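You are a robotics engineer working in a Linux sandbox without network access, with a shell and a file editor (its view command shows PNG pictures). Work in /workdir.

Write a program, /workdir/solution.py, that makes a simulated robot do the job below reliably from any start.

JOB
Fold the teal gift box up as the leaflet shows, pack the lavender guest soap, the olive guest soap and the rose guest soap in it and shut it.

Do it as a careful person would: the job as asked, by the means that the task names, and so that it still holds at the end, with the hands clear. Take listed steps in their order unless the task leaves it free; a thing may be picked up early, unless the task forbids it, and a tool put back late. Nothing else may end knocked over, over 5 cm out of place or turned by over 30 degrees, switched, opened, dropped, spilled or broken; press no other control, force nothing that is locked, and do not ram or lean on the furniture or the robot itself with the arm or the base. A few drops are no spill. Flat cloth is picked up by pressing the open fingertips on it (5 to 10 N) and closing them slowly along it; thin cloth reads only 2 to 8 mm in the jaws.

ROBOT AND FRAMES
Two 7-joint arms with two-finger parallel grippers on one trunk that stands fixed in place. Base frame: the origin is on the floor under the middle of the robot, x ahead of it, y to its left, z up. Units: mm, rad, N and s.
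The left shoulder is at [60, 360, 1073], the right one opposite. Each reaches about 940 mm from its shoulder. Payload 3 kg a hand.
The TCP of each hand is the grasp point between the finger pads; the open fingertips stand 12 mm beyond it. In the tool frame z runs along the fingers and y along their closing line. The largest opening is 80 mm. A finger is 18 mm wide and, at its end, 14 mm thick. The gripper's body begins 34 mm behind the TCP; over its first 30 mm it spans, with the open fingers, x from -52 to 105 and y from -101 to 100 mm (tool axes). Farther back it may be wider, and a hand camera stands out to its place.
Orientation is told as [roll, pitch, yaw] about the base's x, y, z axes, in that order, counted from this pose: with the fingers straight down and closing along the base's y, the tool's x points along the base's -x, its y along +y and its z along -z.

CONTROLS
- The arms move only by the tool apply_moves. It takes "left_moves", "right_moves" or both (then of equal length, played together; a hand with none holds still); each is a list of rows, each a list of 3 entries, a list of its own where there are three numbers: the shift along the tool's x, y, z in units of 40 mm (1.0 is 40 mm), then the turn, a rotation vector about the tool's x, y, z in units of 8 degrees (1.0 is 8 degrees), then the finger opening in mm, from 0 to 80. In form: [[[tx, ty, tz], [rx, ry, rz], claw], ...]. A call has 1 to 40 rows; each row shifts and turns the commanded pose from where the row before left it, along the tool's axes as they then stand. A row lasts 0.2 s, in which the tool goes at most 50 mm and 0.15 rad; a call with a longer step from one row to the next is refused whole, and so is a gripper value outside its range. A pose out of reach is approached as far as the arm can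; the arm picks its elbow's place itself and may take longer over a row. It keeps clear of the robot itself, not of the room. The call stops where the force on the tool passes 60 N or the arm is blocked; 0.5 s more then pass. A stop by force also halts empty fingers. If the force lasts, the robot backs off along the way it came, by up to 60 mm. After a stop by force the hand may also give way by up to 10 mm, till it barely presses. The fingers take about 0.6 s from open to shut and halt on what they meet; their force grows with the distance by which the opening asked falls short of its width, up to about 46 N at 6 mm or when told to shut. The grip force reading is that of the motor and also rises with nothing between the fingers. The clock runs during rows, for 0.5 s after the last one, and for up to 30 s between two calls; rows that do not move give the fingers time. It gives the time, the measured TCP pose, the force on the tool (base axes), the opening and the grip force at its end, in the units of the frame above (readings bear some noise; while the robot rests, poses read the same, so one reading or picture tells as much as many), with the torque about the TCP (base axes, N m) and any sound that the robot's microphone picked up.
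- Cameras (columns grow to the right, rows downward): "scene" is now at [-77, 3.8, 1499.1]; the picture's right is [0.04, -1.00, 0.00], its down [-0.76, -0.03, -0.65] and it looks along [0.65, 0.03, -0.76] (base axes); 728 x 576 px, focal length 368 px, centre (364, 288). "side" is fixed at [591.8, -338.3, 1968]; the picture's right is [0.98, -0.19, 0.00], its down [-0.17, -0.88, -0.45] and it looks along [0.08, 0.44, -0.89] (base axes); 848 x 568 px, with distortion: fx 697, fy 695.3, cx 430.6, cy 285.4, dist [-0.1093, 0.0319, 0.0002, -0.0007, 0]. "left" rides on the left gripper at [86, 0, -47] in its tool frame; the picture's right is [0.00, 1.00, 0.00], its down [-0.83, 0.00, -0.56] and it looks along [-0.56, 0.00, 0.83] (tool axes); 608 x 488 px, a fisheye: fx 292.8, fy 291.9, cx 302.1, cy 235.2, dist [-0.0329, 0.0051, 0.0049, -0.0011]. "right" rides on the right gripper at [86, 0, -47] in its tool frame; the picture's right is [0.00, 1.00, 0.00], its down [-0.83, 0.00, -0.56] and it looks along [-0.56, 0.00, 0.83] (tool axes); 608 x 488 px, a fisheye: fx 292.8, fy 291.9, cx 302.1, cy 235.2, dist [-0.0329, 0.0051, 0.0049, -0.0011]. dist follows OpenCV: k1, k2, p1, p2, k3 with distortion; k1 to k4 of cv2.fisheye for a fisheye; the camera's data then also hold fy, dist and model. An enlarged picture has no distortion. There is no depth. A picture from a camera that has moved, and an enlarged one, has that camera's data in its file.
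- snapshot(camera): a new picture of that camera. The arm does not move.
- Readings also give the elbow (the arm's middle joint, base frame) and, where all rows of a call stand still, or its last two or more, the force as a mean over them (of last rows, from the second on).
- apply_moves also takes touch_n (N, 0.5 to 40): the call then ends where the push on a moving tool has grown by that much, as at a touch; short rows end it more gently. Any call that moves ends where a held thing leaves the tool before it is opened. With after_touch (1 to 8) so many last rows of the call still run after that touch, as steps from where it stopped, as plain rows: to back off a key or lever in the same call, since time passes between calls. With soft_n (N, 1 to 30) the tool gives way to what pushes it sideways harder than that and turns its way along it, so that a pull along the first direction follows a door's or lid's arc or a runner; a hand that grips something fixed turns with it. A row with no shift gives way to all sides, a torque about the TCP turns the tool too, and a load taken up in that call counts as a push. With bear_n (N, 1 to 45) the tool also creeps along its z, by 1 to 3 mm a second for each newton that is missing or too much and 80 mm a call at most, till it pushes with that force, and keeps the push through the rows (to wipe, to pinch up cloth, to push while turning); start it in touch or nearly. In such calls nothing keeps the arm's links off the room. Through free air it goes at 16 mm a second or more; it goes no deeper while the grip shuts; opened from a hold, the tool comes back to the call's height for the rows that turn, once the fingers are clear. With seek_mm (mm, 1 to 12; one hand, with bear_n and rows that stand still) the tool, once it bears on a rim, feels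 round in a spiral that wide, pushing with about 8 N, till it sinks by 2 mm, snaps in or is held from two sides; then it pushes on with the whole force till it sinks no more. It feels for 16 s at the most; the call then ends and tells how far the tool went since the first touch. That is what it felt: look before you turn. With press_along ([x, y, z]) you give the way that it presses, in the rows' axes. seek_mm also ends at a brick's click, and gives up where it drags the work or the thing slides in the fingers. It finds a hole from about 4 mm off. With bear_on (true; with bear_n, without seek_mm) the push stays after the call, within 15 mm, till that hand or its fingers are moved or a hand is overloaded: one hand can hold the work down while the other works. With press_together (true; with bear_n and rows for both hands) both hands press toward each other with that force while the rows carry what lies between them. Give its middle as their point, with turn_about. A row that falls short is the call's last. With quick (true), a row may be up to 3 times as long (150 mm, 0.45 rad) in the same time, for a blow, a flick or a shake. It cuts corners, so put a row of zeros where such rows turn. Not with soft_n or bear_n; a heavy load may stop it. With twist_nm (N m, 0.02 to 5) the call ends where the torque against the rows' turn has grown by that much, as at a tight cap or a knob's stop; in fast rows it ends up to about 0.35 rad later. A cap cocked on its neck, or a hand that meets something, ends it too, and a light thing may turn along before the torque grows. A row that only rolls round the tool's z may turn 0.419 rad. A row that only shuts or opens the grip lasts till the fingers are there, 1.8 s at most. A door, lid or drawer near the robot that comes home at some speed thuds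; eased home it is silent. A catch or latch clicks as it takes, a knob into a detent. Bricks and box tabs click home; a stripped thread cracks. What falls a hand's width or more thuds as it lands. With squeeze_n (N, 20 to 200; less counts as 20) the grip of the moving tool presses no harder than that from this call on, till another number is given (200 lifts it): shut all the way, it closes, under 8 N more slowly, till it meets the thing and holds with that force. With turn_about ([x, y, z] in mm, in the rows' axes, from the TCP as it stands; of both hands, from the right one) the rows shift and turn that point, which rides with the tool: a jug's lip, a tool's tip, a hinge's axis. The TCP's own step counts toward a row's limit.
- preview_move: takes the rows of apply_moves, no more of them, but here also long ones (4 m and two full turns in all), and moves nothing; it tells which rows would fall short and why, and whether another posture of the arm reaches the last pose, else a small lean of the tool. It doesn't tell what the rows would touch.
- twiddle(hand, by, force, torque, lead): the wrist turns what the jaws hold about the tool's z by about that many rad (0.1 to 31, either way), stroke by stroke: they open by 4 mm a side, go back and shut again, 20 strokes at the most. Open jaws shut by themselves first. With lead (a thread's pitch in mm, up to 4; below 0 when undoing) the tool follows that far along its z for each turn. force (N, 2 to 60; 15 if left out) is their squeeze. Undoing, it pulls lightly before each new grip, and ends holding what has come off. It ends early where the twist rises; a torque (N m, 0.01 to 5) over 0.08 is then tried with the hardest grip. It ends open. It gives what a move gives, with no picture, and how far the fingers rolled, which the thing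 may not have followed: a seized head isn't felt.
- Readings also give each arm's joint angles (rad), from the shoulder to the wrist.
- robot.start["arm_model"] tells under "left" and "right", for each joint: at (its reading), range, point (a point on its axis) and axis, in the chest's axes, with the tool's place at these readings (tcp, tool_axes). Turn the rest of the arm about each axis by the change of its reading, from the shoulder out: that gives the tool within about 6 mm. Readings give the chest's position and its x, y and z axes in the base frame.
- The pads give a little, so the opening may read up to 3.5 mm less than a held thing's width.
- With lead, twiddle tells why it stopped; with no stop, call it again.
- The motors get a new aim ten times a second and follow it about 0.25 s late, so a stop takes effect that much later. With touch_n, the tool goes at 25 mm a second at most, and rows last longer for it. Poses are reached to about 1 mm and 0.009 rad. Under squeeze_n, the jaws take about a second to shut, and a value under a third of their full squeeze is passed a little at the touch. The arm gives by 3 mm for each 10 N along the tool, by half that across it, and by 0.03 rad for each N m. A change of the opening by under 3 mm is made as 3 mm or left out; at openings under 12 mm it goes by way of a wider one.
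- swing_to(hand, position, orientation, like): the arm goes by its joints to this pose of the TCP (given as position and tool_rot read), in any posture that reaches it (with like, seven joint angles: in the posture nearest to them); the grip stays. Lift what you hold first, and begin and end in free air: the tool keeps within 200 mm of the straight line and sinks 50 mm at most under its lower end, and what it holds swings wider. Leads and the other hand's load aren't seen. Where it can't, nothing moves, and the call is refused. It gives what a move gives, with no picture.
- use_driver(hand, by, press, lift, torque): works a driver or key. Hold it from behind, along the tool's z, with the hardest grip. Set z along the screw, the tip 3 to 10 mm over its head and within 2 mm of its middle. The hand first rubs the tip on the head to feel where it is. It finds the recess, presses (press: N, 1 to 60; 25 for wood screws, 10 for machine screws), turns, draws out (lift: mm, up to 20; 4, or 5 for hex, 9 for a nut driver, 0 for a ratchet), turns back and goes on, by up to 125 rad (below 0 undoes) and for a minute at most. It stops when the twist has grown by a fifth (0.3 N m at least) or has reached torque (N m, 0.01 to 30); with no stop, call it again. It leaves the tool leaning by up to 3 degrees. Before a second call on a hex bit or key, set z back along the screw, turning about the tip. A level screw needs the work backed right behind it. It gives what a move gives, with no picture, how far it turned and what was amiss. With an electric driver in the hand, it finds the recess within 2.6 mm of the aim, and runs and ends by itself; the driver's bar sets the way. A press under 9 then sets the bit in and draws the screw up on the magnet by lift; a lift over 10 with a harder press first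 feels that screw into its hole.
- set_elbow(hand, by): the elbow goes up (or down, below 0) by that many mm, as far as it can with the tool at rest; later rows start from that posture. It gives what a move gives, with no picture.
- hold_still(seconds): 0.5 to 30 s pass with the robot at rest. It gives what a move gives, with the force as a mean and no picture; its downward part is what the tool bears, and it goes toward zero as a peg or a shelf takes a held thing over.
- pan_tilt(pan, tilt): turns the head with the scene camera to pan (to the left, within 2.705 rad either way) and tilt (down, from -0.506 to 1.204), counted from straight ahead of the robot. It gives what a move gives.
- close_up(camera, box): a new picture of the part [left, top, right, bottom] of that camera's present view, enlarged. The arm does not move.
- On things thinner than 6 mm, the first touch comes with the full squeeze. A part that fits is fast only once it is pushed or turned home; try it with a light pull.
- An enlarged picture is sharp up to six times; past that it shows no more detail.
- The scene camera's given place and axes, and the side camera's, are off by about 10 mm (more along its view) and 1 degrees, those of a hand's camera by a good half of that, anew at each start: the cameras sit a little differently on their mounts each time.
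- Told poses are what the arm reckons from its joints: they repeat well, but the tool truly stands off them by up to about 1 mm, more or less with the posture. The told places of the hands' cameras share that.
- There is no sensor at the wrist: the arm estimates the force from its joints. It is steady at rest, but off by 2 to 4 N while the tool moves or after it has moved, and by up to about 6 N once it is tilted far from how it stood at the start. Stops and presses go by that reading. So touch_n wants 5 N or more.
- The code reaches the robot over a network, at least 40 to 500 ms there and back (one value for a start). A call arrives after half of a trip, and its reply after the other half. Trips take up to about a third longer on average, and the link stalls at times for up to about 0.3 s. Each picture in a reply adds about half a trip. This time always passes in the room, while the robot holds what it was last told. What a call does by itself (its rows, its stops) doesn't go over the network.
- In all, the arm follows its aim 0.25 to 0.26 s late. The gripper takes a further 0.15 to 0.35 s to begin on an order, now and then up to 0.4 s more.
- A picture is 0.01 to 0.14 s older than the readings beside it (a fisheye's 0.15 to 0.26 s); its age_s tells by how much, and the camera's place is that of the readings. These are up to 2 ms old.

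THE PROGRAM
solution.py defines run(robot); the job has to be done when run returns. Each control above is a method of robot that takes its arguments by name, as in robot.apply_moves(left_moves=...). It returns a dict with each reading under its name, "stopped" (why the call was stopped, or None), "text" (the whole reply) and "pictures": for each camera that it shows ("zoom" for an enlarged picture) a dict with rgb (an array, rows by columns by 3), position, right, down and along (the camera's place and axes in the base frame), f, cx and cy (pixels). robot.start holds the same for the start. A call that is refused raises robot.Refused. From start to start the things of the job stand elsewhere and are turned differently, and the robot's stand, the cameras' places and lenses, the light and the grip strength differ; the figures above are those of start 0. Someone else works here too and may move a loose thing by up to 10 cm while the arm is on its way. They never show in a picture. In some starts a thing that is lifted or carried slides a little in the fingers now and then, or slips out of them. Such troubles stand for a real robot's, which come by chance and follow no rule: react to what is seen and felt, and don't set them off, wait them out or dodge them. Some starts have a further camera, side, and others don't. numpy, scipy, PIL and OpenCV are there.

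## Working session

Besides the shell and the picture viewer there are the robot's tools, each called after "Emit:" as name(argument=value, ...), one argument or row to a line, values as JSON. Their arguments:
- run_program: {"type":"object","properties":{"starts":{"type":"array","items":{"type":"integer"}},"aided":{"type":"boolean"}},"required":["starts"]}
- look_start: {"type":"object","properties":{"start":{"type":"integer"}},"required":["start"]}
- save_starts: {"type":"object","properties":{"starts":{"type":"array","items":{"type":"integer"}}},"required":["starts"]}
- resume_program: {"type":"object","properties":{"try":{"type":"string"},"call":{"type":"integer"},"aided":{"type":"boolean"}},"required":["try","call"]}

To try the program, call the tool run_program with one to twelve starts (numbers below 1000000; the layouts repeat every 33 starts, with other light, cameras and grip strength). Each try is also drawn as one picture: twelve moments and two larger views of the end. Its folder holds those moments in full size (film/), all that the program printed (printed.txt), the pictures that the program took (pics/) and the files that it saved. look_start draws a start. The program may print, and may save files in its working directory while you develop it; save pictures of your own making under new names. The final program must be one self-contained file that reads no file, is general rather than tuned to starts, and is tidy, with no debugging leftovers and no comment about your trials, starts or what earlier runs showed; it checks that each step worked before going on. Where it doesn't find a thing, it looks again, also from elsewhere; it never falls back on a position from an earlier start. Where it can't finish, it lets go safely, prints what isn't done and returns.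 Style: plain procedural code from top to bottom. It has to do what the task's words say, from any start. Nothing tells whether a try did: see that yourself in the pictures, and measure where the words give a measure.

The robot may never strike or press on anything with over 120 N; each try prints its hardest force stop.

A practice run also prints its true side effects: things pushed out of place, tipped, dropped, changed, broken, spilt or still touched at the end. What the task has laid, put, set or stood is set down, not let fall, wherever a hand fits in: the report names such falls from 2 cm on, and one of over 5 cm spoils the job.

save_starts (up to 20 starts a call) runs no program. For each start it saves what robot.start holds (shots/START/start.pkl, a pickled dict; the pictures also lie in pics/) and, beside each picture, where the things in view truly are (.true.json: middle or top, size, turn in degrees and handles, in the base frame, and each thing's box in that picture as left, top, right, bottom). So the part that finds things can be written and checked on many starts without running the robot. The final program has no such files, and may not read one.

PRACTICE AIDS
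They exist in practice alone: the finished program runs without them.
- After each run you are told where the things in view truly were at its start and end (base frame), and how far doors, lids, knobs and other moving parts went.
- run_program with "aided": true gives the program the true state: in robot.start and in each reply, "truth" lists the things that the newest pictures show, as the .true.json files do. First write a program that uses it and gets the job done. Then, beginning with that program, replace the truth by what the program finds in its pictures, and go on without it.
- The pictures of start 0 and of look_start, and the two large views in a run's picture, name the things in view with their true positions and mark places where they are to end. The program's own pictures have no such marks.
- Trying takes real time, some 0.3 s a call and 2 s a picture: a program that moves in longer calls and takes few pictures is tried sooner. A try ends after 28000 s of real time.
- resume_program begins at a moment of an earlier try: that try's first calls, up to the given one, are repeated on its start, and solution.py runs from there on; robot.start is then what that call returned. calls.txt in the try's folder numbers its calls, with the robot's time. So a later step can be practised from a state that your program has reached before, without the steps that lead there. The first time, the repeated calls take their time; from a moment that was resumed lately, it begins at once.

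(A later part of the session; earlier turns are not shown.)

```bash
cd /workdir && cat src/p3_table.py src/p4_look.py
```

```text
# ---------------------------------------------------------------- room on the table

CELL = 5
MAP_CORNER = np.array([100, -800])
MAP_SIZE = (220, 360)
BOARD_BORDER = 50  # the soaps' board, which looks much like the table, reaches this far beyond them
FRICTION_RADIUS = 150
# Points on the blank's edge to push at, with the heading into the card.
PUSH_POINTS = [(144.4, -35, 180), (144.4, 35, 180), (142.5, -80, 180), (142.5, 78, 180), (132, 183, 180),
               (0, -162.2, 90), (53, -165, 90), (0, 262.7, 270), (58, 262.7, 270)]

# What each stage needs: the box's yaw against the arms' line of approach, and points of the box's plan
# that have to be free, to lie on the table, and to be within reach of each wrist.
BLANK = [(91, -165), (140, -112), (144, -40), (144, 35), (140, 110), (132, 200), (75, 263), (0, 263), (0, -165),
         (50, -80), (50, 0), (50, 90), (50, 180)]
ON_THE_WAY = {"room": BLANK, "support": [(60, 46), (35, -5), (35, 100)]}
FOR_WALLS = {"yaw": -90, "room": BLANK + [(180, -90), (180, 0), (180, 90), (70, -200)],
             "support": [(50, -38), (96, 0), (96, 220)],
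             "left": [(-50, 98), (-165, 90), (-60, -58)], "right": [(65, 0), (150, 90), (60, -185)]}
TRAY = [(98, -63), (98, -20), (98, 25), (98, 70), (98, 115), (129, 155), (132, 200), (75, 263), (25, 263),
        (0, 150), (0, 30), (0, -63), (50, -63)]
FOR_WINGS = {"yaw": 90, "tipped": 1, "room": TRAY + [(170, 182), (60, 300)], "support": [(96, -30), (85, 215)],
             "left": [(0, 70), (150, 182), (40, 143)], "right": [(-108, 195), (-150, 182), (-60, 290)]}
FOR_LID = {"yaw": 0, "tipped": 0, "room": TRAY + [(40, -110), (0, 300)], "support": [(70, -62), (70, 200)],
           "left": [(45, 0), (-45, 0), (0, 330)], "right": [(45, 0), (-45, 0), (0, -200)]}


def distance_from(mask):
    return cv2.distanceTransform((~mask).astype(np.uint8), cv2.DIST_L2, 5) * CELL


def broad_parts(mask, width):
    return cv2.morphologyEx(mask.astype(np.uint8), cv2.MORPH_OPEN, np.ones((width, width)))


def map_table():
    """Maps how far each place lies inside the table's edge, and how far from the other things on it."""
    cells = MAP_CORNER + CELL * np.indices(MAP_SIZE).T
    pixels = project(S.scene, np.insert(cells.astype(float), 2, S.box["z"], -1))
    from_box = distance_from(sample(silhouette(S.scene, box_faces()), pixels, 0) > 0)
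    colour = np.log(cv2.blur(sample(S.scene.rgb, pixels, 0), (3, 3)) + 1)
    colour -= np.median(colour[(from_box > 15) & (from_box < 60)], 0)
    shade = colour.mean(-1)
    bare = (length(colour - shade[..., None]) < 0.12) & (shade > -0.35) | (from_box < 15)
    labels = cv2.connectedComponents(broad_parts(bare, 13), connectivity=4)[1]
    top = ((labels == np.median(labels[from_box == 0])) & (from_box > 50)).astype(np.uint8)
    top = cv2.fillConvexPoly(top, cv2.convexHull(cv2.findNonZero(top)), 1) > 0
    S.inside = distance_from(~top) - distance_from(top)
    S.room = distance_from(broad_parts((S.inside > 20) & ~bare, 6) > 0)


def mapped(table_map, points):
    cells = np.clip((points - MAP_CORNER) / CELL + 0.5, 0, np.array(MAP_SIZE) - 1).astype(int)
    return table_map[cells[..., 1], cells[..., 0]]


def box_place():
    return np.array([S.box["x"], S.box["y"], S.box["yaw"]])


def laid(places, points):
    """Where points of the box's plan lie on the table, for each of its places (x, y, yaw)."""
    x, y, yaw = np.moveaxis(places, -1, 0)[..., None]
    a, b = np.asarray(points).T
    return np.stack([x + a * cos(yaw) - b * sin(yaw), y + a * sin(yaw) + b * cos(yaw)], -1)


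def mirrored(points):
    return points + [(-x, y) for x, y in points]


def reach_margin(hand, points):
    distance = length(points - SHOULDER[hand])
    return np.minimum(np.minimum(790 - distance, distance - 300), points[..., 0] - 290)


def table_margin(places, needs):
    """By how many mm each place gives the room and the support that a stage of the work needs."""
    room = mapped(S.room, laid(places, mirrored(needs["room"]))).min(-1) - BOARD_BORDER
    return np.minimum(room, mapped(S.inside, laid(places, mirrored(needs["support"]))).min(-1) - 10)


def merit(places, needs):
    """How well each place suits a stage of the work: about its least margin in mm."""
    margins = [table_margin(places, needs), np.full(places.shape[:-1], 50)]
    margins += [reach_margin(hand, laid(places, needs[hand])).min(-1) for hand in HANDS]
    between_arms = np.mean([heading_of(places[..., :2] - SHOULDER[hand]) for hand in HANDS], 0)
    askew = wrap(places[..., 2] - between_arms - needs["yaw"])
    return -8 * np.logaddexp.reduce(-np.array(margins) / 8) - (askew / 8) ** 2


def best_place(needs, slid=True):
    """The best place for a stage of the work, with a straight way free if the box is to be slid there."""
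    places = np.mgrid[380:860:10, -250:500:10, -20:51:5].reshape(3, -1).T + [0, 0, needs["yaw"]]
    merits = merit(places, needs)
    way = places - box_place()
    way[:, 2] = wrap(way[:, 2])
    for part in (0.2, 0.4, 0.6, 0.8) if slid else ():
        room = mapped(S.room, laid(box_place() + part * way, mirrored(TRAY))).min(-1)
        merits += np.minimum(0, room - BOARD_BORDER - 10)
    return places[np.argmax(merits - length(way) / 100)].astype(float)


def push_result(contact, heading, distance):
    """How a push on a point of the flat blank shifts and turns it, in the box's frame."""
    arm = np.append(contact, 0) - BALANCE
    spin = np.cross(arm, toward(heading)) / FRICTION_RADIUS ** 2
    travel_of_middle = distance / length(toward(heading) + np.cross(spin, arm))
    turn = np.degrees(spin * travel_of_middle)
    result = frame(travel_of_middle * toward(heading + turn[2] / 2)) @ turned_about(BALANCE, turn)
    return np.append(result[:2, 3], turn[2])


def plan_push(goal):
    """The first of the few pushes that bring the flat blank nearest to a place, or None if none would help."""
    pushes = [(contact, inward, inward + slant, distance)
              for x, y, normal in PUSH_POINTS for contact, inward in (((x, y), normal), ((-x, y), 180 - normal))
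              for slant in (-20, 0, 20) for distance in (12, 25, 45, 75, 110)]
    fingers = np.array([contact - 25 * toward(inward)[:2] for contact, inward, _, _ in pushes])
    halves, results = (np.array([push_result(contact, heading, part * distance)
                                 for contact, _, heading, distance in pushes]) for part in (0.5, 1))

    def after(places, changes):
        return np.dstack([laid(places, changes[:, :2]), places[:, 2:] + changes[:, 2]])

    def remaining(places):
        off = places - goal
        return np.hypot(length(off[..., :2]), 2.6 * wrap(off[..., 2]))

    places, spent, firsts = box_place()[None], np.zeros(1), None
    best = (remaining(places)[0], None)
    for _ in range(7):
        ends = after(places, results)
        margin = np.minimum(table_margin(ends, ON_THE_WAY), table_margin(after(places, halves), ON_THE_WAY))
        starts = laid(places, fingers)
        margin = np.minimum(margin, mapped(S.room, starts) - BOARD_BORDER)
        strokes = np.array([starts, starts + ends[..., :2] - places[:, None, :2]])
        reaches = np.array([reach_margin(hand, strokes).min(0) for hand in HANDS])
        too_far = reaches.max(0) < (10 if firsts is None else 25)
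        if firsts is None:
            pushes = [(HANDS[k], *push) for k, push in zip(reaches[:, 0].argmax(0), pushes)]
        costs = (spent[:, None] + 5 + np.maximum(0, 30 - margin) ** 2 / 20 + 1000 * too_far).ravel()
        ends = ends.reshape(-1, 3)
        order = np.argsort(costs + remaining(ends))[:3000]
        order = order[np.sort(np.unique(np.round(ends[order] / [14, 14, 5]), axis=0, return_index=True)[1])][:100]
        firsts = order if firsts is None else firsts[order // len(pushes)]
        places, spent = ends[order], costs[order]
        best = min(best, (spent[0] + remaining(places)[0], pushes[firsts[0]]), key=lambda plan: plan[0])
    return best[1]


# ---------------------------------------------------------------- finding the box

def mount_unknowns(camera):
    return [(S.mount[camera], k, 10 if k < 3 else 1) for k in range(6)]


def fit_box(view, unknowns, reach):
    return fit(view, tealness(view.rgb), box_faces, unknowns, reach)


def box_close_up():
    return close_up(np.vstack(box_faces()), 60)


def view_from_above(hand, point, aside=0, turn=0, height=185):
    """A view of a point on the table from the hand's camera."""
    out = point[:2] - SHOULDER[hand]
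    heading = heading_of(out) + 180
    out = out + (85 * toward(heading + turn) + aside * toward(heading + 90))[:2]
    place = SHOULDER[hand] + out * np.clip(length(out), 330, 740) / length(out)
    travel(hand, spot((*place, S.box["z"] + height), attitude(heading + turn), 80, within=np.eye(4)), elbow_out=False)
    return snapshot(hand)


def views_of_the_table():
    """One view after another, for as long as something is not found."""
    S.scene = snapshot("scene")
    yield S.scene
    for hand, x, y in (("right", 560, -200), ("left", 650, 50), ("left", 600, 350)):
        yield view_from_above(hand, np.array([x, y]), height=230)
        park(hand)


def read_creases(view, panels):
    """Finds how far these panels are folded, up to the angles given, and gives the share of the outline seen."""
    teal = tealness(view.rgb) > 0
    for name, most in 3 * list(panels.items()):
        scores = {}
        for S.box[name] in np.linspace(0, most, 19):
            scores[S.box[name]] = overlap(view, box_faces(), teal) + S.box[name] / 20000
        S.box[name] = max(scores, key=scores.get)
    return fit_box(view, place_unknowns(S.box), 8)


def box_is_seen():
    park(*HANDS)
    before, view = dict(S.box), box_close_up()
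    best = (0.6, before)
    panels = {name: angle for name, angle in S.unchecked.items() if name in PANELS}
    for tipped, reach in product((0, 1) if "tipped" in S.unchecked else [S.box["tipped"]], (5, 30)):
        S.box.update(before, tipped=tipped)
        fit_box(view, place_unknowns(S.box), reach)
        best = max(best, (read_creases(view, panels), dict(S.box)), key=lambda trial: trial[0])
    S.box.update(best[1])
    return best[1] is not before


def expect(angles):
    """Notes how far panels are about to be folded, for the next look to check."""
    S.box.update(angles)
    S.unchecked.update(angles)


def look():
    """Finds where the box is now, and how far the panels that were last worked on are folded."""
    if not box_is_seen():
        before = dict(S.box)
        S.unchecked = {**{name: before[name] for name in PANELS if before[name]}, **S.unchecked}
        if not (box_is_seen() or any(search_box(view, True) and box_is_seen() for view in views_of_the_table())):
            S.box.update(before)
            raise Stuck("the box is not to be seen as it should be")
    S.unchecked = {}


def align_scene_camera():
    """Corrects the scene camera's place so that it shows the box where the left hand's camera did."""
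    park(*HANDS)
    view = box_close_up()
    fit_box(view, mount_unknowns("scene")[3:], 45)
    return fit_box(view, mount_unknowns("scene"), 10) > 0.6


def survey():
    """Finds the flat blank, feels the table's height, and uses the blank to correct the cameras' places."""
    S.mount = {camera: np.zeros(6) for camera in ("scene", *HANDS)}
    for hand in HANDS:
        out = tool(hand)[:2, 3] - SHOULDER[hand]
        go(hand, (frame((*(out * (340 / length(out) - 1)), 0)) @ tool(hand), 80))
    park(*HANDS)
    if not any(search_box(view, view.camera != "scene") for view in views_of_the_table()):
        raise Stuck("the flat box is nowhere to be seen")
    park(*HANDS)
    first_view = box_close_up()
    fit_box(first_view, place_unknowns(S.box) + [(S.box, "z", 50)], 15)
    middle = carried(ground_frame(), BALANCE)
    travel("left", spot(middle + 70 * UP, attitude(180), 0, within=np.eye(4)))
    touch_down("left", 120, step=4)
    rise("left", where("left")[2] + 8)
    touch_down("left", 30, step=1)
    S.box["z"] += where("left")[2] - CARD - 0.6

    views = [view_from_above("left", middle, aside, turn) for aside, turn in ((100, 50), (-100, 50), (0, -110))]
    fit_box(views[2], place_unknowns(S.box), 45)
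    for width in np.geomspace(25, 3, 8):
        matches = [match_outline(view, tealness(view.rgb), box_faces, width) for view in views]
        adjust(place_unknowns(S.box) + mount_unknowns("left"), [misses for misses, _ in matches], width / 3)
    if (min(share for _, share in matches) < 0.5 or not align_scene_camera()
            or match_outline(first_view, tealness(first_view.rgb), box_faces, 8)[1] < 0.6):
        raise Stuck("the views of the flat box do not agree")
    map_table()
```

```bash
cd /workdir && cat src/p5_walls.py src/p6_lid.py
```

```text
# ---------------------------------------------------------------- folding the walls

def come_down(hand, point, axes, gap, corner=TIP):
    """Lowers the shut fingers beside the card till they are just clear of the table, and gives that height."""
    travel(hand, spot(point + 7 * UP, axes, 0, corner))
    beyond_table = move(hand, shifted(hand, -11 * UP), step=1, touch_n=5)
    table = 0.6 if beyond_table else where(hand, corner)[2]
    if table > 2.8:
        raise Stuck("the fingers came down on something")
    move(hand, spot(point + (table + gap) * UP, axes, 0, corner))
    return table + gap


def push_blank(hand, contact, inward, heading, distance):
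    """Pushes the flat blank along the table by its edge."""
    facing = 180 + 55 * SIDES[hand] - S.box["yaw"]
    axes = attitude(facing + wrap(inward - facing, 180))
    tip = np.append(contact, 0) - FINGER_HALF_WIDTH * toward(inward)
    tip[2] = come_down(hand, tip - 14 * toward(inward), axes, 1.3)
    path = []
    for part in np.linspace(0, 1, 9):
        x, y, turn = push_result(contact, heading, part * distance)
        path.append(spot(tip, axes, 0, within=ground_frame() @ frame((x, y, 0), turn * UP)))
    move(hand, *path, step=5, touch_n=10)
    x, y, turn = push_result(contact, heading, max(0, (where(hand) - tip) @ toward(heading)))
    S.box["x"], S.box["y"] = laid(box_place(), [(x, y)])[0]
    S.box["yaw"] += turn
    move(hand, shifted(hand, 3 * UP - 8 * toward(inward)))


def place_blank():
    """Pushes the blank to where both hands can work on it, and corrects the cameras' places there."""
    goal = best_place(FOR_WALLS, slid=False)
    good = min(25, merit(goal, FOR_WALLS) - 6)
    for _ in range(16):
        push = plan_push(goal) if merit(box_place(), FOR_WALLS) < good else None
        if push is None:
            break
        push_blank(*push)
        look()
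    if merit(box_place(), FOR_WALLS) < good - 25:
        raise Stuck("the flat box is not where both hands reach it")
    middle = carried(ground_frame(), BALANCE)
    if (fit_box(view_from_above("left", middle), place_unknowns(S.box), 10) < 0.5 or not align_scene_camera()
            or fit_box(view_from_above("right", middle), mount_unknowns("right"), 30) < 0.5):
        raise Stuck("the views of the flat box do not agree")


def side_of(hand):
    """The sign of the box's x on this hand's side."""
    return SIDES[hand] if sin(S.box["yaw"]) < 0 else -SIDES[hand]


def other(hand):
    return HANDS[1 - HANDS.index(hand)]


def outward(hand, lean, turn=0):
    """The attitude in which the two hands fit side by side: the camera and the wrist to the outside."""
    return attitude(90 - 90 * side_of(hand) + turn, (side_of(hand) * lean, 0))


def press_on(hand, point, axes, opening, force, corner=TIP):
    travel(hand, spot(point + 9 * UP, axes, opening, corner))
    touch_down(hand, 16)
    if where(hand, corner)[2] > point[2] + 6:
        raise Stuck(f"the {hand} hand came down on something")
    bear(hand, force, bear_on=True)


def hold_down(hand, x, y, lean, opening, force=25):
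    """Presses the card to the table, x from the middle on the hand's own side."""
    press_on(hand, (side_of(hand) * x, y, CARD), outward(hand, lean), opening, force)


def leading_corner(axes, out, opening=0):
    """The edge of the fingertips that leads when they move against the direction out."""
    across = -np.round(axes.T @ out)[:2] * [FINGER_HALF_WIDTH, FINGER_THICKNESS + opening / 2]
    return (*across, TIP[2])


def lift_edge(hand, crease, out, width, heading, angle):
    """Presses the fingertips against a flat panel's edge and takes it up, so that it stays off the table."""
    axes = attitude(heading, -3 * out[:2])
    corner = leading_corner(axes, out)
    for gap in (0.8, 0.6, 0.4):
        come_down(hand, crease + (width + 6) * out, axes, gap, corner)
        bear(hand, 12, -out)
        caught = (where(hand, corner) - crease) @ out > width - 8
        if caught:
            arc = [shifted(hand, width * (sin(a) * UP - (1 - cos(a)) * out)) for a in range(3, angle + 1, 3)]
            move(hand, *arc, step=4)
        move(hand, spot(crease + (width + 16) * out + 30 * UP, axes, 0, corner), step=12)
        if caught:
            return


def behind_panel(width, angle):
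    """How far out from the crease and how high the fingertips stand to push a panel over to this angle."""
    radius = np.interp(angle, [70, 90, 110], [width, width - 8, width - 12])
    out = radius * cos(angle) + CARD / 2 * sin(angle) - np.interp(angle, [0, 70, 130, 170], [3, 0, 0, 6])
    return out, max(2.5, radius * sin(angle) + CARD / 2 * (1 - cos(angle)) - np.interp(angle, [70, 90], [8, 0]))


def fold_panel(hand, name, crease, out, width, headings, lean, angle, seconds):
    """Lifts a flat panel, pushes it well past where it is to stay, and holds it while the crease sets."""
    def at(along, height, part):
        axes = attitude(headings[1], (side_of(hand) * lean * min(1, part), 0))
        return spot(crease + along * out + height * UP, axes, 0, leading_corner(axes, out))

    out, lies_flat = toward(out), S.box[name] < 15
    expect({name: KEPT_BEND * angle})
    if lies_flat:
        lift_edge(hand, crease, out, width, headings[0], 45)
    else:
        travel(hand, at(width + 16, 30, 0))
    go(hand, at(width + 16, 30, 0), at(width + 8, 2.5, 0))
    move(hand, *[at(*behind_panel(width, a), a / 90) for a in range(10, angle + 1, 5)], step=5, touch_n=16)
    if (where(hand) - crease) @ out > behind_panel(width, angle - 15)[0] + 22:
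        raise Stuck(f"the {name} was not pushed far enough")
    wait(seconds)
    rise(hand, 100)
    look()
    if S.box[name] < KEPT_BEND * angle - 20:
        raise Stuck(f"the {name} did not stay folded")


def fold_side(hand):
    hold_down(other(hand), 50, 0, 12, 50, 22)
    out = 90 - 90 * side_of(hand)
    fold_panel(hand, f"{hand} side", (side_of(hand) * 96.5, 0, 0), out, 48, (270, out), 12, 135, 6)


def fold_ear(hand, end, angle):
    """Straddles the side with open fingers and draws the ear at its front (-1) or back (1) end in."""
    side = side_of(hand)

    def at(a, opening, shift=(0, 0, 0)):
        axes = outward(hand, np.interp(a, [110, 140], [12, 5]), -side * end * np.interp(a, [10, 60], [28, 8]))
        radius = np.interp(a, [90, 91, 120, 170], [46, 28.6, 28.6, 60])
        off = np.interp(a, [130, 160], [1.5, 4.5])
        point = np.array([side * (100 - radius * sin(a) + off * cos(a)), end * (58.2 + radius * cos(a) + off * sin(a)), 0])
        point -= axes @ [FINGER_HALF_WIDTH * (1 if a > 90 else -1), opening / 2 * np.sign(axes[1, 1] * end), 0]
        point[2] = np.interp(a, [30, 60, 120, 150], [14, 17, 17, 11])
        return spot(point + shift, axes, opening)

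    expect({f"{hand} {'back' if end > 0 else 'front'} ear": KEPT_BEND * angle})
    travel(hand, at(-10, 80, (side * 12, 0, 48)), 100)
    go(hand, at(-10, 80), step=8, touch_n=10)
    move(hand, *[at(a, 80) for a in range(0, 61, 10)], step=5, touch_n=12)
    grip(hand, 40)
    move(hand, *[at(a, 40) for a in range(90, angle + 1, 10)], step=5, touch_n=18)
    if length(tool(hand)[:3, 3] - at(angle, 40)[0][:3, 3]) > 14:
        raise Stuck("the ear was not drawn in far enough")
    if end > 0:
        wait(5)
    move(hand, *[at(a, 40) for a in range(angle, 109, -10)], step=5)
    move(hand, at(80, 80), at(60, 80), step=5)
    rise(hand, 100)


def fold_ears(hand):
    hold_down(other(hand), 22 if S.box[f"{other(hand)} back ear"] > 45 else 45, 0, 12, 40, 20)
    expect({f"{hand} side": 73})
    fold_ear(hand, 1, 150)
    fold_ear(hand, -1, 130)
    look()


def roll_front():
    """Folds the front wall up and the inner wall over it, and presses the tabs home."""
    hold_down("left", 8, 98, 10, 80)
    crease, out, width = np.array([53, -109.6, 0]), toward(270), 55
    lies_flat = S.box["front wall"] < 25
    expect({"front wall": 90, "wall top": 90, "inner wall": 90})

    def leading(y, z, lean=0):
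        axes = attitude(0, (10, -lean))
        return spot((66, y, z), axes, 36, leading_corner(axes, out, 36))

    def backing(z, lean, opening):
        """The outer finger holds the front wall upright while the inner one turns the inner wall down."""
        return spot((66, FRONT - 5, z), attitude(0, (10, -lean)), opening, (0, max(opening, 10) / 2, TIP[2]))

    arc = [behind_panel(width, a) for a in range(15, 81, 5)]
    if lies_flat:
        lift_edge("right", crease, out, width, 0, 60)
    else:
        travel("right", leading(-205, 30))
    go("right", leading(-205, 30), leading(-200, 6), leading(-175, 5), step=8)
    move("right", *[leading(crease[1] - along, height) for along, height in arc], step=5, touch_n=15)
    move("right", leading(-100, 55, 10), leading(-75, 59, 25), backing(38, 25, 36), step=5, touch_n=20)
    # An ear that the inner wall has drawn in blocks it, and springs back when the wall is eased.
    for _ in range(5):
        if move("right", backing(30, 0, 36), step=3, touch_n=22):
            break
        move("right", shifted("right", 6 * out), shifted("right", 6 * out + 6 * UP), backing(38, 25, 36), step=3)
    else:
        raise Stuck("the inner wall does not go down over the ears")
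    # The robot stops once by itself where the inner wall's edge slides off the finger's pad.
    if not move("right", backing(16, 0, 27), step=3, touch_n=25):
        go("right", backing(16, 0, 27), step=3, touch_n=15)
    rise("left", 100)
    move("right", backing(12, -6, 27), backing(15, -6, 27), step=3)
    # The tabs drag on the floor. Rocking the hand as it squeezes lifts the inner wall and lets them slide.
    for _ in range(6):
        move("right", *[backing(16, lean, 0) for lean in (-6, -6, -6, -6, -3, 0, 3, 6, 6)])
        if S.read["right_gripper_width"] < 10.5:
            break
    move("right", backing(15, 0, 0))
    press_on("left", (-42, FRONT, RIM + 3), outward("left", 12), 0, 30)
    move("right", *[backing(13, lean, 0) for lean in (0, -3, -6, -3, 0)])
    grip("right", 0, squeeze_n=20)
    grip("right", 30, squeeze_n=200)
    rise("right", 100)
    look()
    if S.clicks < 2 or S.box["front wall"] < 80:
        raise Stuck("the tabs did not click home")
    S.box.update({name: 90 for name in PANELS if name.endswith(("side", "ear", "top", "inner wall", "front wall"))})
# ---------------------------------------------------------------- back wall, wings and flap

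def on_front_wall(heading, opening, height=30):
    return spot((0, FRONT, height), attitude(heading), opening, within=tray_frame())


def take_tray(heading):
    """Takes the box by its front wall."""
    travel("left", on_front_wall(heading, 40, 70))
    go("left", on_front_wall(heading, 40), step=8, touch_n=8)
    if not 6 < grip("left", 0) < 14:
        raise Stuck("the fingers did not get the front wall")


def carry_tray(heading, goal):
    """Slides, turns and tips the box that the left hand holds."""
    changes = {key: value - S.box[key] for key, value in goal.items()}
    rows = int(max(abs(change) / {"x": 15, "y": 15, "tipped": 0.04}.get(key, 4) for key, change in changes.items())) + 1
    states, path = [], []
    for _ in range(rows):
        S.box.update({key: S.box[key] + change / rows for key, change in changes.items()})
        states.append(dict(S.box))
        path.append(on_front_wall(heading, 0))
    if not move("left", *path) or S.read["left_gripper_width"] < 6:
        S.box.update(states[np.argmin([length(pose[:3, 3] - tool("left")[:3, 3]) for pose, _ in path])])
        S.unchecked["tipped"] = 1
        raise Stuck("the box was not carried all the way")


def leave_tray(heading):
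    grip("left", 40)
    go("left", on_front_wall(heading, 40, 75), step=12)
    look()


def bring_tray(needs):
    """Brings the box to a place that suits the next stage of the work."""
    x, y, yaw = best_place(needs)
    turn = wrap(yaw - S.box["yaw"])
    heading = min((0, 180), key=lambda h: abs(wrap(wrist_turn("left", on_front_wall(h, 0)[0]) + turn / 2)))
    take_tray(heading)
    carry_tray(heading, {"x": x, "y": y, "yaw": S.box["yaw"] + turn, "tipped": needs["tipped"]})
    leave_tray(heading)


def fold_back_wall():
    """Tips the tray up against the back wall, which the table holds, and sets it back on its floor."""
    take_tray(180)
    S.unchecked["back wall"] = BACK_BEND
    carry_tray(180, {"tipped": 1, "back wall": 92})
    wait(3)
    carry_tray(180, {"tipped": 0, "back wall": BACK_BEND})
    leave_tray(180)
    if S.box["back wall"] < BACK_BEND - 12:
        raise Stuck("the back wall did not stay folded")
    S.box["back wall"] = BACK_BEND


def fold_wing(hand):
    side = side_of(hand)
    name = "left wing" if side < 0 else "right wing"
    hold_down(other(hand), 67, 196, 12, 20)
    fold_panel(hand, name, (side * 92, 189, 0), 90 - 90 * side, 40, (90, 90), 0, 170, 5)


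def fold_flap():
    """Leaves the flap short of square, so that it will press against the front wall and hold the lid shut."""
    hold_down("left", 12, 148, 8, 36, 30)
    heading = 90 - 90 * side_of("right")
    fold_panel("right", "flap", (side_of("right") * 60, 222.7, 0), 90, 40, (heading, heading), 8, 120, 1)


def tuck_flap():
    """The left hand pushes the lid over while the right one first holds the box and then bends the flap in."""
    def along(angle):
        return np.array([0, cos(angle), sin(angle)])

    def behind_lid(angle, shift=(0, 0, 0)):
        opening = np.interp(angle, [70, 110], [0, 80])
        point = BACK_CREASE + np.interp(angle, [40, 75], [155, 128]) * along(angle)
        if angle > 90:
            point = LID_CREASE + 80 * along(angle)
        return spot(point + CARD / 2 * along(angle - 90) + shift, attitude(180, (0, 38)), opening,
                    (0, -opening / 2 - FINGER_THICKNESS, TIP[2]))

    def on_flap(lid, flap, gap=CARD / 2):
        point = LID_CREASE + 113 * along(lid) + 21 * along(lid + flap) + gap * along(lid + flap - 90)
        return spot(point, axes, 50, corner)

    axes, corner = attitude(270, (0, -33)), (-FINGER_HALF_WIDTH, 0, TIP[2])
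    press_on("right", (0, FRONT - 0.5, RIM), axes, 50, 15, corner)
    first = min(S.box["back wall"] - 9, 80)
    travel("left", behind_lid(first, (0, 15, 0)))
    go("left", *[behind_lid(angle) for angle in np.linspace(first, 90, 20)], touch_n=15)
    go("left", *[behind_lid(angle) for angle in range(95, 151, 5)], touch_n=15)
    move("right", shifted("right", (0, -3, 10)))
    S.aim["right"] = tool("right")
    go("right", shifted("right", (0, -23, 30)), on_flap(150, 60, 14), on_flap(150, 60, 6), step=8)
    angles = [*np.linspace((150, 60), (152, 112), 12), *np.linspace((153, 112), (163, 112), 8)]
    play({"left": [behind_lid(lid) for lid, _ in angles], "right": [on_flap(*both) for both in angles]})
    go("right", shifted("right", (0, -60, 30)), step=20)
    park("right")
    move("left", *[behind_lid(angle) for angle in (166, 169, 172)], touch_n=15)
    go("left", shifted("left", (0, 20, 40)), step=10)


def shut_lid():
    S.unchecked = {"back wall": 90, "lid": 90, "flap": 90}
    if S.box["back wall"] + S.box["lid"] < 155:
        tuck_flap()
    expect(S.unchecked)
    travel("left", spot((0, -35, RIM + 30), attitude(90), 60), 110)
    move("left", spot((0, -35, RIM + 1), attitude(90), 60), step=4, touch_n=15)
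    wait(3)
    rise("left", 120)
    wait(3)
    look()
    if S.box["back wall"] + S.box["lid"] < 174:
        raise Stuck("the lid did not stay shut")
```

```bash
cd /workdir && cat src/p7_soaps.py src/p8_run.py; cat b.sh r.sh x.sh l.sh; cat src/tail.py; cat dev/sub.py
```

```text
# ---------------------------------------------------------------- the soaps

# Tints are the logarithms of red and of blue over green.
SOAPS = {"lavender": (0.15, 0.33), "olive": (-0.29, -0.26), "rose": (0.32, 0.15)}
SURROUNDINGS = [(0.17, -0.25), (0.18, -0.5), (0, 0), (-0.67, 0), (-0.35, 0)]  # wood, grey things and the box
SOAP_SIZES = [(60, 36, 21), (60, 21, 36)]
BOARD_THICKNESS = 10


def soap_middle(soap):
    return np.array([soap[key] for key in "xyz"])


def soap_faces(soap):
    pose = frame(soap_middle(soap), soap["yaw"] * UP)
    half = np.array(soap["size"]) / 2 - 0.7  # its edges are rounded
    ring = np.array([(1, -1, 0), (1, 1, 0), (-1, 1, 0), (-1, -1, 0)])
    top, bottom = carried(pose, (ring + UP) * half), carried(pose, (ring - UP) * half)
    return [top, bottom[::-1]] + [np.array([bottom[k - 1], bottom[k], top[k], top[k - 1]]) for k in range(4)]


def in_box(point):
    return (abs(carried(np.linalg.inv(ground_frame()), point)[:2]) < (90, 52)).all()


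def tints(view):
    """The tint of each pixel of a view, and that of the table in it."""
    tint = np.log((view.rgb[..., ::2] + 4) / (view.rgb[..., 1:2] + 4))
    bare = MAP_CORNER + CELL * np.argwhere((S.inside > 30) & (S.room > 60))[::5, ::-1]
    pixels = project(view, np.insert(bare.astype(float), 2, S.box["z"], -1))[None]
    colours = sample(view.rgb, pixels, 0)
    seen = (colours.min(-1) > 30) & (tealness(colours) < 0)
    return tint, np.median(sample(tint, pixels, 0)[seen], 0) if seen.any() else SURROUNDINGS[0]


def true_tints(view):
    """A view's tints without its camera's colour cast. The whole room, as the scene camera shows it, is grey."""
    (room, table), (tint, table_here) = tints(S.scene), tints(view)
    return tint - table_here + table - np.median(room, (0, 1))


def likeness(tint, name, colour):
    """Above zero where a tint is nearer to this soap's colour than to any other."""
    others = SURROUNDINGS + [SOAPS[other_name] for other_name in SOAPS if other_name != name]
    return (np.min([length(tint - rival) for rival in others], 0) - length(tint - colour)).astype(np.float32)


def spot_soap(view, name):
    """The soap as a view shows it, or None."""
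    tint, best = true_tints(view), (0, None)
    patches = broad_parts((likeness(tint, name, SOAPS[name]) > 0) & (view.rgb.max(-1) > 40), 5)
    _, labels, stats, centres = cv2.connectedComponentsWithStats(patches)
    for label in 1 + np.argsort(-stats[1:, cv2.CC_STAT_AREA])[:8]:
        middle = seen_at(view, centres[label], S.box["z"] + 20)
        area = stats[label, cv2.CC_STAT_AREA] * scale(view, middle) ** 2
        if not 700 < area < 6000 or mapped(S.inside, middle[:2]) < -20:
            continue
        field = likeness(tint, name, np.median(tint[labels == label], 0))
        ground = S.box["z"] + (CARD if in_box(middle) else BOARD_THICKNESS)
        for size, yaw in product(SOAP_SIZES, range(0, 180, 45)):
            soap = dict(zip("xyz", seen_at(view, centres[label], ground + size[2] / 2)), yaw=yaw, size=size)
            height = [] if view.camera == "scene" else [(soap, "z", 3)]
            score = fit(view, field, partial(soap_faces, soap), place_unknowns(soap) + height, 16)
            score += overlap(view, soap_faces(soap), labels == label) - 0.05 * SOAP_SIZES.index(size)
            best = max(best, (score - (1.0 if in_box(middle) else 1.25), soap), key=lambda trial: trial[0])
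    return best[1]


def soap_views(name):
    """Close views of the table, from where the soap was last seen outward, and then views from the hands."""
    park(*HANDS)
    tiles = np.mgrid[450:1000:250, -750:800:250].reshape(2, -1).T
    tiles = tiles[mapped(S.inside, tiles) > -100]
    last = soap_middle(S.soaps[name])[:2] if name in S.soaps else box_place()[:2]
    for tile in [last] + sorted(tiles, key=lambda tile: length(tile - last)):
        yield close_up(np.array([[*tile, S.box["z"]]]), 210)
    for beside_box in ((0, 0, 0), (150, -60, 0), (0, -150, 0)):
        yield view_from_above("right", carried(ground_frame(), beside_box), turn=90, height=200)
    yield from (view for view in views_of_the_table() if view.camera != "scene")


def find_soap(name):
    for view in soap_views(name):
        soap = spot_soap(view, name)
        if soap:
            S.soaps[name] = soap
            return soap_middle(soap)
    raise Stuck(f"the {name} soap is not to be seen")


def arm_stretch(hand, pose):
    """The distance from the shoulder to the wrist."""
    out = carried(pose, (0, 0, -207)) - [*SHOULDER[hand], S.read["chest position"][2]]
    return np.hypot(out @ pose[:3, 2], length(out @ pose[:3, :2]) - 88)


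def crowding(pose, opening, points):
    """How far these points reach into the hand or into a margin round it."""
    x, y, z = carried(np.linalg.inv(pose), points).T
    behind_tips = TIP[2] - z
    thickness = np.interp(behind_tips, [0, 34], [FINGER_THICKNESS, 25.5])
    fingers = [FINGER_HALF_WIDTH - abs(x), opening / 2 + thickness - abs(y), behind_tips]
    palm = [35 - abs(x), 102 - abs(y), behind_tips - 46]
    camera = [81 - abs(x - 29), 45 - abs(y), behind_tips - 46]
    return max(0, 4 + np.min([fingers, palm, camera], 1).max())


def choose_grasp(name, hands):
    """The grasp on a soap that keeps clearest of other things and is as upright as the arm's reach allows."""
    soap, grasps = S.soaps[name], []
    faces = box_faces() + [soap_faces(S.soaps[other_name])[0] for other_name in S.soaps if other_name != name]
    edges = np.vstack([np.linspace(face, np.roll(face, 1, 0), 20).reshape(-1, 3) for face in faces])
    edges = edges[np.argsort(length(edges - soap_middle(soap)))[:1500]]
    for turn, lean, sideways, gap in product((-90, 90, 0, 180), range(-8, 41, 4), range(-12, 13, 4), (20, 9)):
        width, depth = soap["size"][:2] if turn % 180 else soap["size"][1::-1]
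        height = max(8 - soap["size"][2] / 2, soap["size"][2] / 2 - 16) + abs(lean) / 12
        pose, opening = spot(height * UP, attitude(0, (-lean, sideways)), width + gap,
                             within=frame(soap_middle(soap), (soap["yaw"] + turn) * UP))
        cost = abs(lean) + 2 * abs(sideways) + 12 * crowding(pose, opening, edges) - 2.5 * width - gap
        for hand in hands:
            stretch, twist = arm_stretch(hand, pose), abs(wrist_turn(hand, pose))
            strain = 5 * max(0, stretch - 698) + 5 * max(0, twist - 150) + twist / 60 + stretch / 50
            grasps.append(SimpleNamespace(cost=cost + strain, hand=hand, pose=pose, opening=opening, lean=lean,
                                          size=(depth, width, soap["size"][2])))
    return min(grasps, key=lambda grasp: grasp.cost)


def short_of(grasp, distance, opening=None):
    return grasp.pose @ frame((0, 0, -distance)), grasp.opening if opening is None else opening


def holds(grasp):
    width = S.read[grasp.hand + "_gripper_width"]
    return width > 17 and abs(width - grasp.size[1]) < 17


def take_soap(name):
    """Looks at the soap from close by and takes it."""
    for _ in range(4):
        grasp = choose_grasp(name, HANDS)
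        park(other(grasp.hand))
        travel(grasp.hand, short_of(grasp, 90, 80), elbow_out=False)
        soap = spot_soap(snapshot(grasp.hand), name)
        if soap is None:
            break
        earlier, S.soaps[name] = grasp, soap
        grasp = choose_grasp(name, [grasp.hand])
        if length(grasp.pose[:3, 3] - earlier.pose[:3, 3]) > 25:
            continue
        travel(grasp.hand, short_of(grasp, 70), 70)
        go(grasp.hand, short_of(grasp, 45))
        if not move(grasp.hand, short_of(grasp, 0), step=5, touch_n=8):
            move(grasp.hand, shifted(grasp.hand, 2 * UP))
            if length(tool(grasp.hand)[:3, 3] - grasp.pose[:3, 3]) > 8:
                raise Stuck(f"the fingers did not get down beside the {name} soap")
        grip(grasp.hand, 0)
        if not holds(grasp):
            raise Stuck(f"the fingers did not get the {name} soap")
        grasp.middle = carried(np.linalg.inv(tool(grasp.hand)), soap_middle(soap)) * [1, 0, 1]
        return grasp
    raise Stuck(f"the {name} soap is not where it was seen")


def free_place(name, half_width):
    """The x in the box at which a soap keeps clear of the other soaps, and of the sides where the wings go."""
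    places = np.arange(half_width - 80, 81 - half_width)
    gaps = [np.full(len(places), 8)]
    for other_name, soap in S.soaps.items():
        if other_name != name and in_box(soap_middle(soap)):
            x = carried(np.linalg.inv(ground_frame()), soap_faces(soap)[0])[:, 0]
            gaps.append(np.maximum(x.min() - places, places - x.max()) - half_width)
    return places[np.argmax(np.min(gaps, 0) - np.maximum(abs(places) - 44, 0) / 5 + places / 100)]


def lay_soap(name, grasp):
    """Carries the held soap low over the front wall and sets it down in the box."""
    def over(heading, height):
        return spot((x, 4, height), attitude(heading), 0, grasp.middle)

    # A soap that was taken at a slant comes down on one edge and settles away from the camera.
    hand, lean, (half_width, _, half_height) = grasp.hand, grasp.lean, np.array(grasp.size) / 2
    x = free_place(name, half_width) - half_width * (1 - cos(lean)) * np.sign(lean) - half_height * sin(lean)
    hang = half_height * cos(lean) + half_width * abs(sin(lean))
    low = RIM + hang + 10
    go(hand, (tool(hand) @ frame((0, 0, -30)), 0), step=10)
    behind_box = where(hand)[1] > 30
    travel(hand, over(heading_of(tool(hand)[:3, 0]) - S.box["yaw"], low), None if behind_box else low)
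    travel(hand, over(180, low), RIM)
    if not holds(grasp):
        raise Stuck(f"the {name} soap slipped out of the fingers")
    move(hand, over(180, CARD + hang - 1), step=4, touch_n=10)
    if not holds(grasp) or where(hand, grasp.middle)[2] > hang + 30:
        raise Stuck(f"the {name} soap was not set down in the box")
    grip(hand, min(80, S.read[hand + "_gripper_width"] + 7))
    rise(hand, 85)


def pack_soap(name):
    """Lays a soap in the box. One that has fallen in is taken up once more to be set in its place."""
    for other_name in SOAPS.keys() - S.soaps.keys():
        find_soap(other_name)
    if in_box(find_soap(name)):
        if name in S.settled:
            return
        S.settled.add(name)
    S.unchecked = {"back wall": BACK_BEND}
    grasp = take_soap(name)
    try:
        lay_soap(name, grasp)
    except Stuck:
        if holds(grasp):
            travel(grasp.hand, short_of(grasp, 90, 0))
            move(grasp.hand, short_of(grasp, 0, 0), step=5, touch_n=8)
        raise
    S.settled.add(name)
    look()
    if not in_box(find_soap(name)):
        raise Stuck(f"the {name} soap is not in the box")


def check_soaps():
    for name in SOAPS:
        pack_soap(name)


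# ---------------------------------------------------------------- the job

def let_go():
    """Opens the hands where they are and draws them back."""
    for hand in sorted(HANDS, key=lambda hand: length(S.read[hand + "_ft_force"])):
        S.aim[hand] = tool(hand)
        width = S.read[hand + "_gripper_width"]
        if width > S.opening[hand] + 30:
            move(hand, shifted(hand, -where(hand)[2] * UP), step=4, touch_n=8)
        if width > S.opening[hand] + 2:
            grip(hand, min(80, width + 20))
        if where(hand)[2] < 170:
            move(hand, (tool(hand) @ frame((0, 0, -45)), S.opening[hand]), step=10)
            grip(hand, 80)
            rise(hand, 120)


def attempt(step, *arguments):
    """Does a step, and where that fails lets go, looks at the box again and starts the step anew."""
    for tries_left in (3, 2, 1, 0):
        try:
            if tries_left < 3 and step is not survey:
                look()
            return step(*arguments)
        except (Stuck, S.robot.Refused) as trouble:
            print(f"{step.__name__}: {trouble}")
            let_go()
            if tries_left == 0:
                raise


def run(robot):
    S.robot, S.read, S.arm_model = robot, robot.start, robot.start["arm_model"]
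    S.clicks, S.unchecked, S.soaps, S.settled = 0, {}, {}, set()
    S.aim = {hand: tool(hand) for hand in HANDS}
    S.opening = dict.fromkeys(HANDS, 80)
    S.box = dict.fromkeys([*PANELS, "x", "y", "yaw", "tipped"], 0.0)
    S.box["z"] = min(tool(hand)[2, 3] for hand in HANDS) - 240
    steps = [("finding the flat box", survey), ("bringing it within reach", place_blank)]
    steps += [(f"folding the {hand} side", fold_side, hand) for hand in HANDS]
    steps += [(f"folding the {hand} ears", fold_ears, hand) for hand in HANDS]
    steps += [("rolling the front wall", roll_front), ("turning the box", bring_tray, FOR_LID),
              ("folding the back wall", fold_back_wall), ("laying the lid on the table", bring_tray, FOR_WINGS)]
    steps += [("folding a wing", fold_wing, hand) for hand in HANDS]
    steps += [("folding the flap", fold_flap), ("standing the box on its floor", bring_tray, FOR_LID)]
    steps += [(f"packing the {name} soap", pack_soap, name) for name in SOAPS]
    steps += [("checking that all soaps are in", check_soaps), ("shutting the lid", shut_lid)]
    for number, (_, *step) in enumerate(steps):
        try:
            attempt(*step)
        except (Stuck, robot.Refused):
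            print("Not done:", ", ".join(words for words, *_ in steps[number:]))
            return
    print("The box is folded, packed and shut.")
#!/bin/bash
cd /workdir; cat src/p*.py src/tail.py src/$1.py > solution.py; python -c "import ast;ast.parse(open('solution.py').read())"; date
#!/bin/bash
# r.sh try-folder first-step [last-step] ['extra statements']   (resumes after the step before first-step)
cd /workdir; python - "$@" <<'F'
import sys,zlib,re
d,first=sys.argv[1],int(sys.argv[2]); last=int(sys.argv[3]) if len(sys.argv)>3 else 99
n=int(re.search(rf'## done {first-1} \w+ (\d+)',open(f'runs/{d}/log.txt').read())[1])
z=zlib.compress(open(f'runs/{d}/state{n:03d}.pkl','rb').read())
open('src/m2.py','w').write(f"STATE=_pickle.loads(__import__('zlib').decompress({z!r})); FIRST={first}; LAST={last}; N0={n}\n"+(sys.argv[4] if len(sys.argv)>4 else '')+'\n')
print('resume',d,n)
F
./b.sh m2
#!/bin/bash
# x.sh try-folder state-number call-number 'statements'
cd /workdir; python - "$@" <<'F'
import sys,zlib,textwrap
d,n,c=sys.argv[1],int(sys.argv[2]),int(sys.argv[3])
z=zlib.compress(open(f'runs/{d}/state{n:03d}.pkl','rb').read())
open('src/m2.py','w').write(f"STATE=_pickle.loads(__import__('zlib').decompress({z!r}))\ndef run(robot):\n    vars(S).update(STATE); S.robot=Spy(robot); S.robot.n={c}; wait(0.5); S.aim={{h:tool(h) for h in HANDS}}; S.opening={{h:min(80,S.read[h+'_gripper_width']) for h in HANDS}}\n"+textwrap.indent(sys.argv[4],'    ')+'\n')
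F
./b.sh m2
#!/bin/bash
sed -E 's/^([0-9]+) t[0-9]+ ([a-z_]+\/)*/\1 /; s/  */ /g; s/\[ /[/g' | cut -c1-${1:-150}


import sys as _sys, time as _time, pickle as _pickle, traceback as _tb
np.set_printoptions(suppress=True,precision=1,linewidth=200)
ABBR={"left side":"LS","right side":"RS","left front ear":"LFE","right front ear":"RFE","left back ear":"LBE","right back ear":"RBE","front wall":"FW","wall top":"WT","inner wall":"IW","back wall":"BW","lid":"LID","left lid wing":"LW","right lid wing":"RW","lid flap":"FL"}
TR={}; SHOWN={}
def log(*a):
    with open('log.txt','a') as f: print(*a,file=f)
class Spy:
    def __init__(s,r): s.r=r; s.start=r.start; s.Refused=r.Refused; s.n=0; s.t=0
    def __getattr__(s,name):
        def call(**kw):
            fs=[f.name for f in _tb.extract_stack()][:-1]; fs=fs[len(fs)-fs[::-1].index('run'):]
            try: r=getattr(s.r,name)(**kw)
            except s.Refused as e: log('## REFUSED',s.n,name,e); raise
            s.n+=1; s.t=r.get('clock',s.t)
            for t in r.get('truth') or []: TR[t['name'].replace('teal gift box','box')]=t
            now={a:round(TR['box '+k]['now']) for k,a in ABBR.items() if 'box '+k in TR}
            for k,t in TR.items():
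                if k=='box' or 'soap' in k: now[k[:4]]=(*[round(v) for v in t['centre']],round(t['yaw']),round(t.get('tilt',0)))
            ch=[k for k in now if k not in SHOWN or np.abs(np.subtract(now[k],SHOWN[k])).max()>1]; SHOWN.update({k:now[k] for k in ch})
            o=[f'{s.n} t{s.t:.0f}','/'.join(f for f in fs if f not in('play','move','go','<genexpr>','<listcomp>','attempt','stage','_run'))[-40:]]
            if 'left_position' in r and hasattr(S,'box'):
                S.read=r
                for h in HANDS:
                    if h+'_moves' in kw: o+=[h[0].upper(),where(h),'F',np.round(ground_frame()[:3,:3].T@r[h+'_ft_force']).astype(int),f"g{r[h+'_gripper_width']:.1f}"]
            if r.get('stopped'): o+=['touch' if 'as much as was asked' in r['stopped'] else 'STOP:'+r['stopped'][26:150]]
            o+=['SHORT:'+l.split('can: ')[-1][:110] for l in r['text'].split('\n') if 'out of reach' in l]
            if name=='swing_to': o+=['swing',kw['hand'],np.array(r[kw['hand']+'_joint angles'])]
            if r.get('heard'): o+=['HEARD',r['heard']]
            with open('text.txt','a') as f: print(s.n,[l for l in r['text'].split('\n') if not l.startswith(('left_','right_','chest','head','clock')) or 'joint a' in l or 'elbow' in l],file=f)
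            log(*o,*[f'{k}={now[k]}'.replace(' ','') for k in ch]); return r
        return call
def cmp(tag):
    if 'box' not in TR: return log('##',tag,S.robot.n,box_place(),' '.join(f"{a}={S.box[k.replace('lid ','')]:.0f}" for k,a in ABBR.items()))
    T=TR['box']; c=carried(tray_frame(),[0,0,1.5])
    log('##',tag,S.robot.n,f't{S.robot.t:.0f}',np.round(box_place()),'err',np.array([*(c-T['centre']),wrap(S.box['yaw']-T['yaw'])]),' '.join(f"{a}={S.box[k.replace('lid ','')]:.0f}/{TR['box '+k]['now']:.0f}" for k,a in ABBR.items() if 'box '+k in TR and (k.replace('lid ','') in S.unchecked or abs(S.box[k.replace('lid ','')]-TR['box '+k]['now'])>8)))
_rc=read_creases; _bs=box_is_seen; LQ=[]
def read_creases(view,panels):
    q=_rc(view,panels); LQ.append((q,view)); return q
def box_is_seen():
    LQ.clear(); q=_bs(); view=LQ[0][1]; cmp('look '+'/'.join(f'{a:.2f}' for a,_ in LQ)+(f" tip{S.box['tipped']:.0f}" if S.box['tipped'] else ''))
    im=view.rgb.astype(np.uint8); _pickle.dump((SimpleNamespace(**{**vars(view),'rgb':im}),dict(S.box),S.mount,TR),open(f'look{S.robot.n:03d}.pkl','wb'))
    for f in box_faces(): cv2.polylines(im,[np.round(project(view,f)).astype(np.int32)],True,(255,255,0))
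    cv2.imwrite(f'look{S.robot.n:03d}.jpg',im[...,::-1]); return q
def keep(): _pickle.dump({k:(SimpleNamespace(**{**vars(v),'rgb':v.rgb.astype(np.uint8)}) if k=='scene' else v) for k,v in vars(S).items() if k not in('robot','read')},open(f'state{S.robot.n:03d}.pkl','wb'))
_ss=spot_soap
def spot_soap(view,name):
    r=_ss(view,name); t=TR.get(name+' guest soap')
    if not r: log('## soap',name,view.camera,'none')
    if r:
        log('## soap',name,view.camera,np.round([r[k] for k in 'xyz']),r['size'][1],*(['err',np.array([r[k] for k in 'xyz'])-t['centre'],round(wrap(r['yaw']-t['yaw'],180),1)] if t else []))
    if 1:
        im=view.rgb.astype(np.uint8); _pickle.dump((SimpleNamespace(**{**vars(view),'rgb':im}),dict(S.box),S.mount,TR),open(f'soap{S.robot.n:03d}.pkl','wb'))
    return r
_at=attempt; FIRST=0; LAST=99; NSTEP=[0]
def attempt(step,*a):
    NSTEP[0]+=1
    if NSTEP[0]==FIRST: vars(S).update(STATE); S.scene=snapshot('scene'); wait(0.5)
    if not FIRST<=NSTEP[0]<=LAST: return
    _at(step,*a); keep(); log('## done',NSTEP[0],step.__name__,S.robot.n,f't{S.robot.t:.0f}')
_print=print
def print(*a,**k):
    if not k: log('## PRINT',*a)
    _print(*a,**k)
_run=run; N0=0
def run(robot):
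    spy=Spy(robot); spy.n=N0; spy.start={'arm_model':None,**spy.start}; _run(spy)
def sub(p,a,b):
    import glob
    p=glob.glob(f'/workdir/src/p{p}_*.py')[0] if isinstance(p,int) else p
    s=open(p).read(); assert s.count(a)==1,(p,a,s.count(a)); open(p,'w').write(s.replace(a,b))
def func(p,name,new):
    import glob,re
    p=glob.glob(f'/workdir/src/p{p}_*.py')[0]; s=open(p).read()
    m=re.search(rf'^def {name}\(.*?(?=^\S|\Z)',s[:],re.S|re.M) 
    a=s.index(f'\ndef {name}(')+1; m=re.search(r'\n\n\n(?=\S)|\n*\Z',s[a:]); b=a+m.start()
    open(p,'w').write(s[:a]+new.strip('\n')+s[b:])
```

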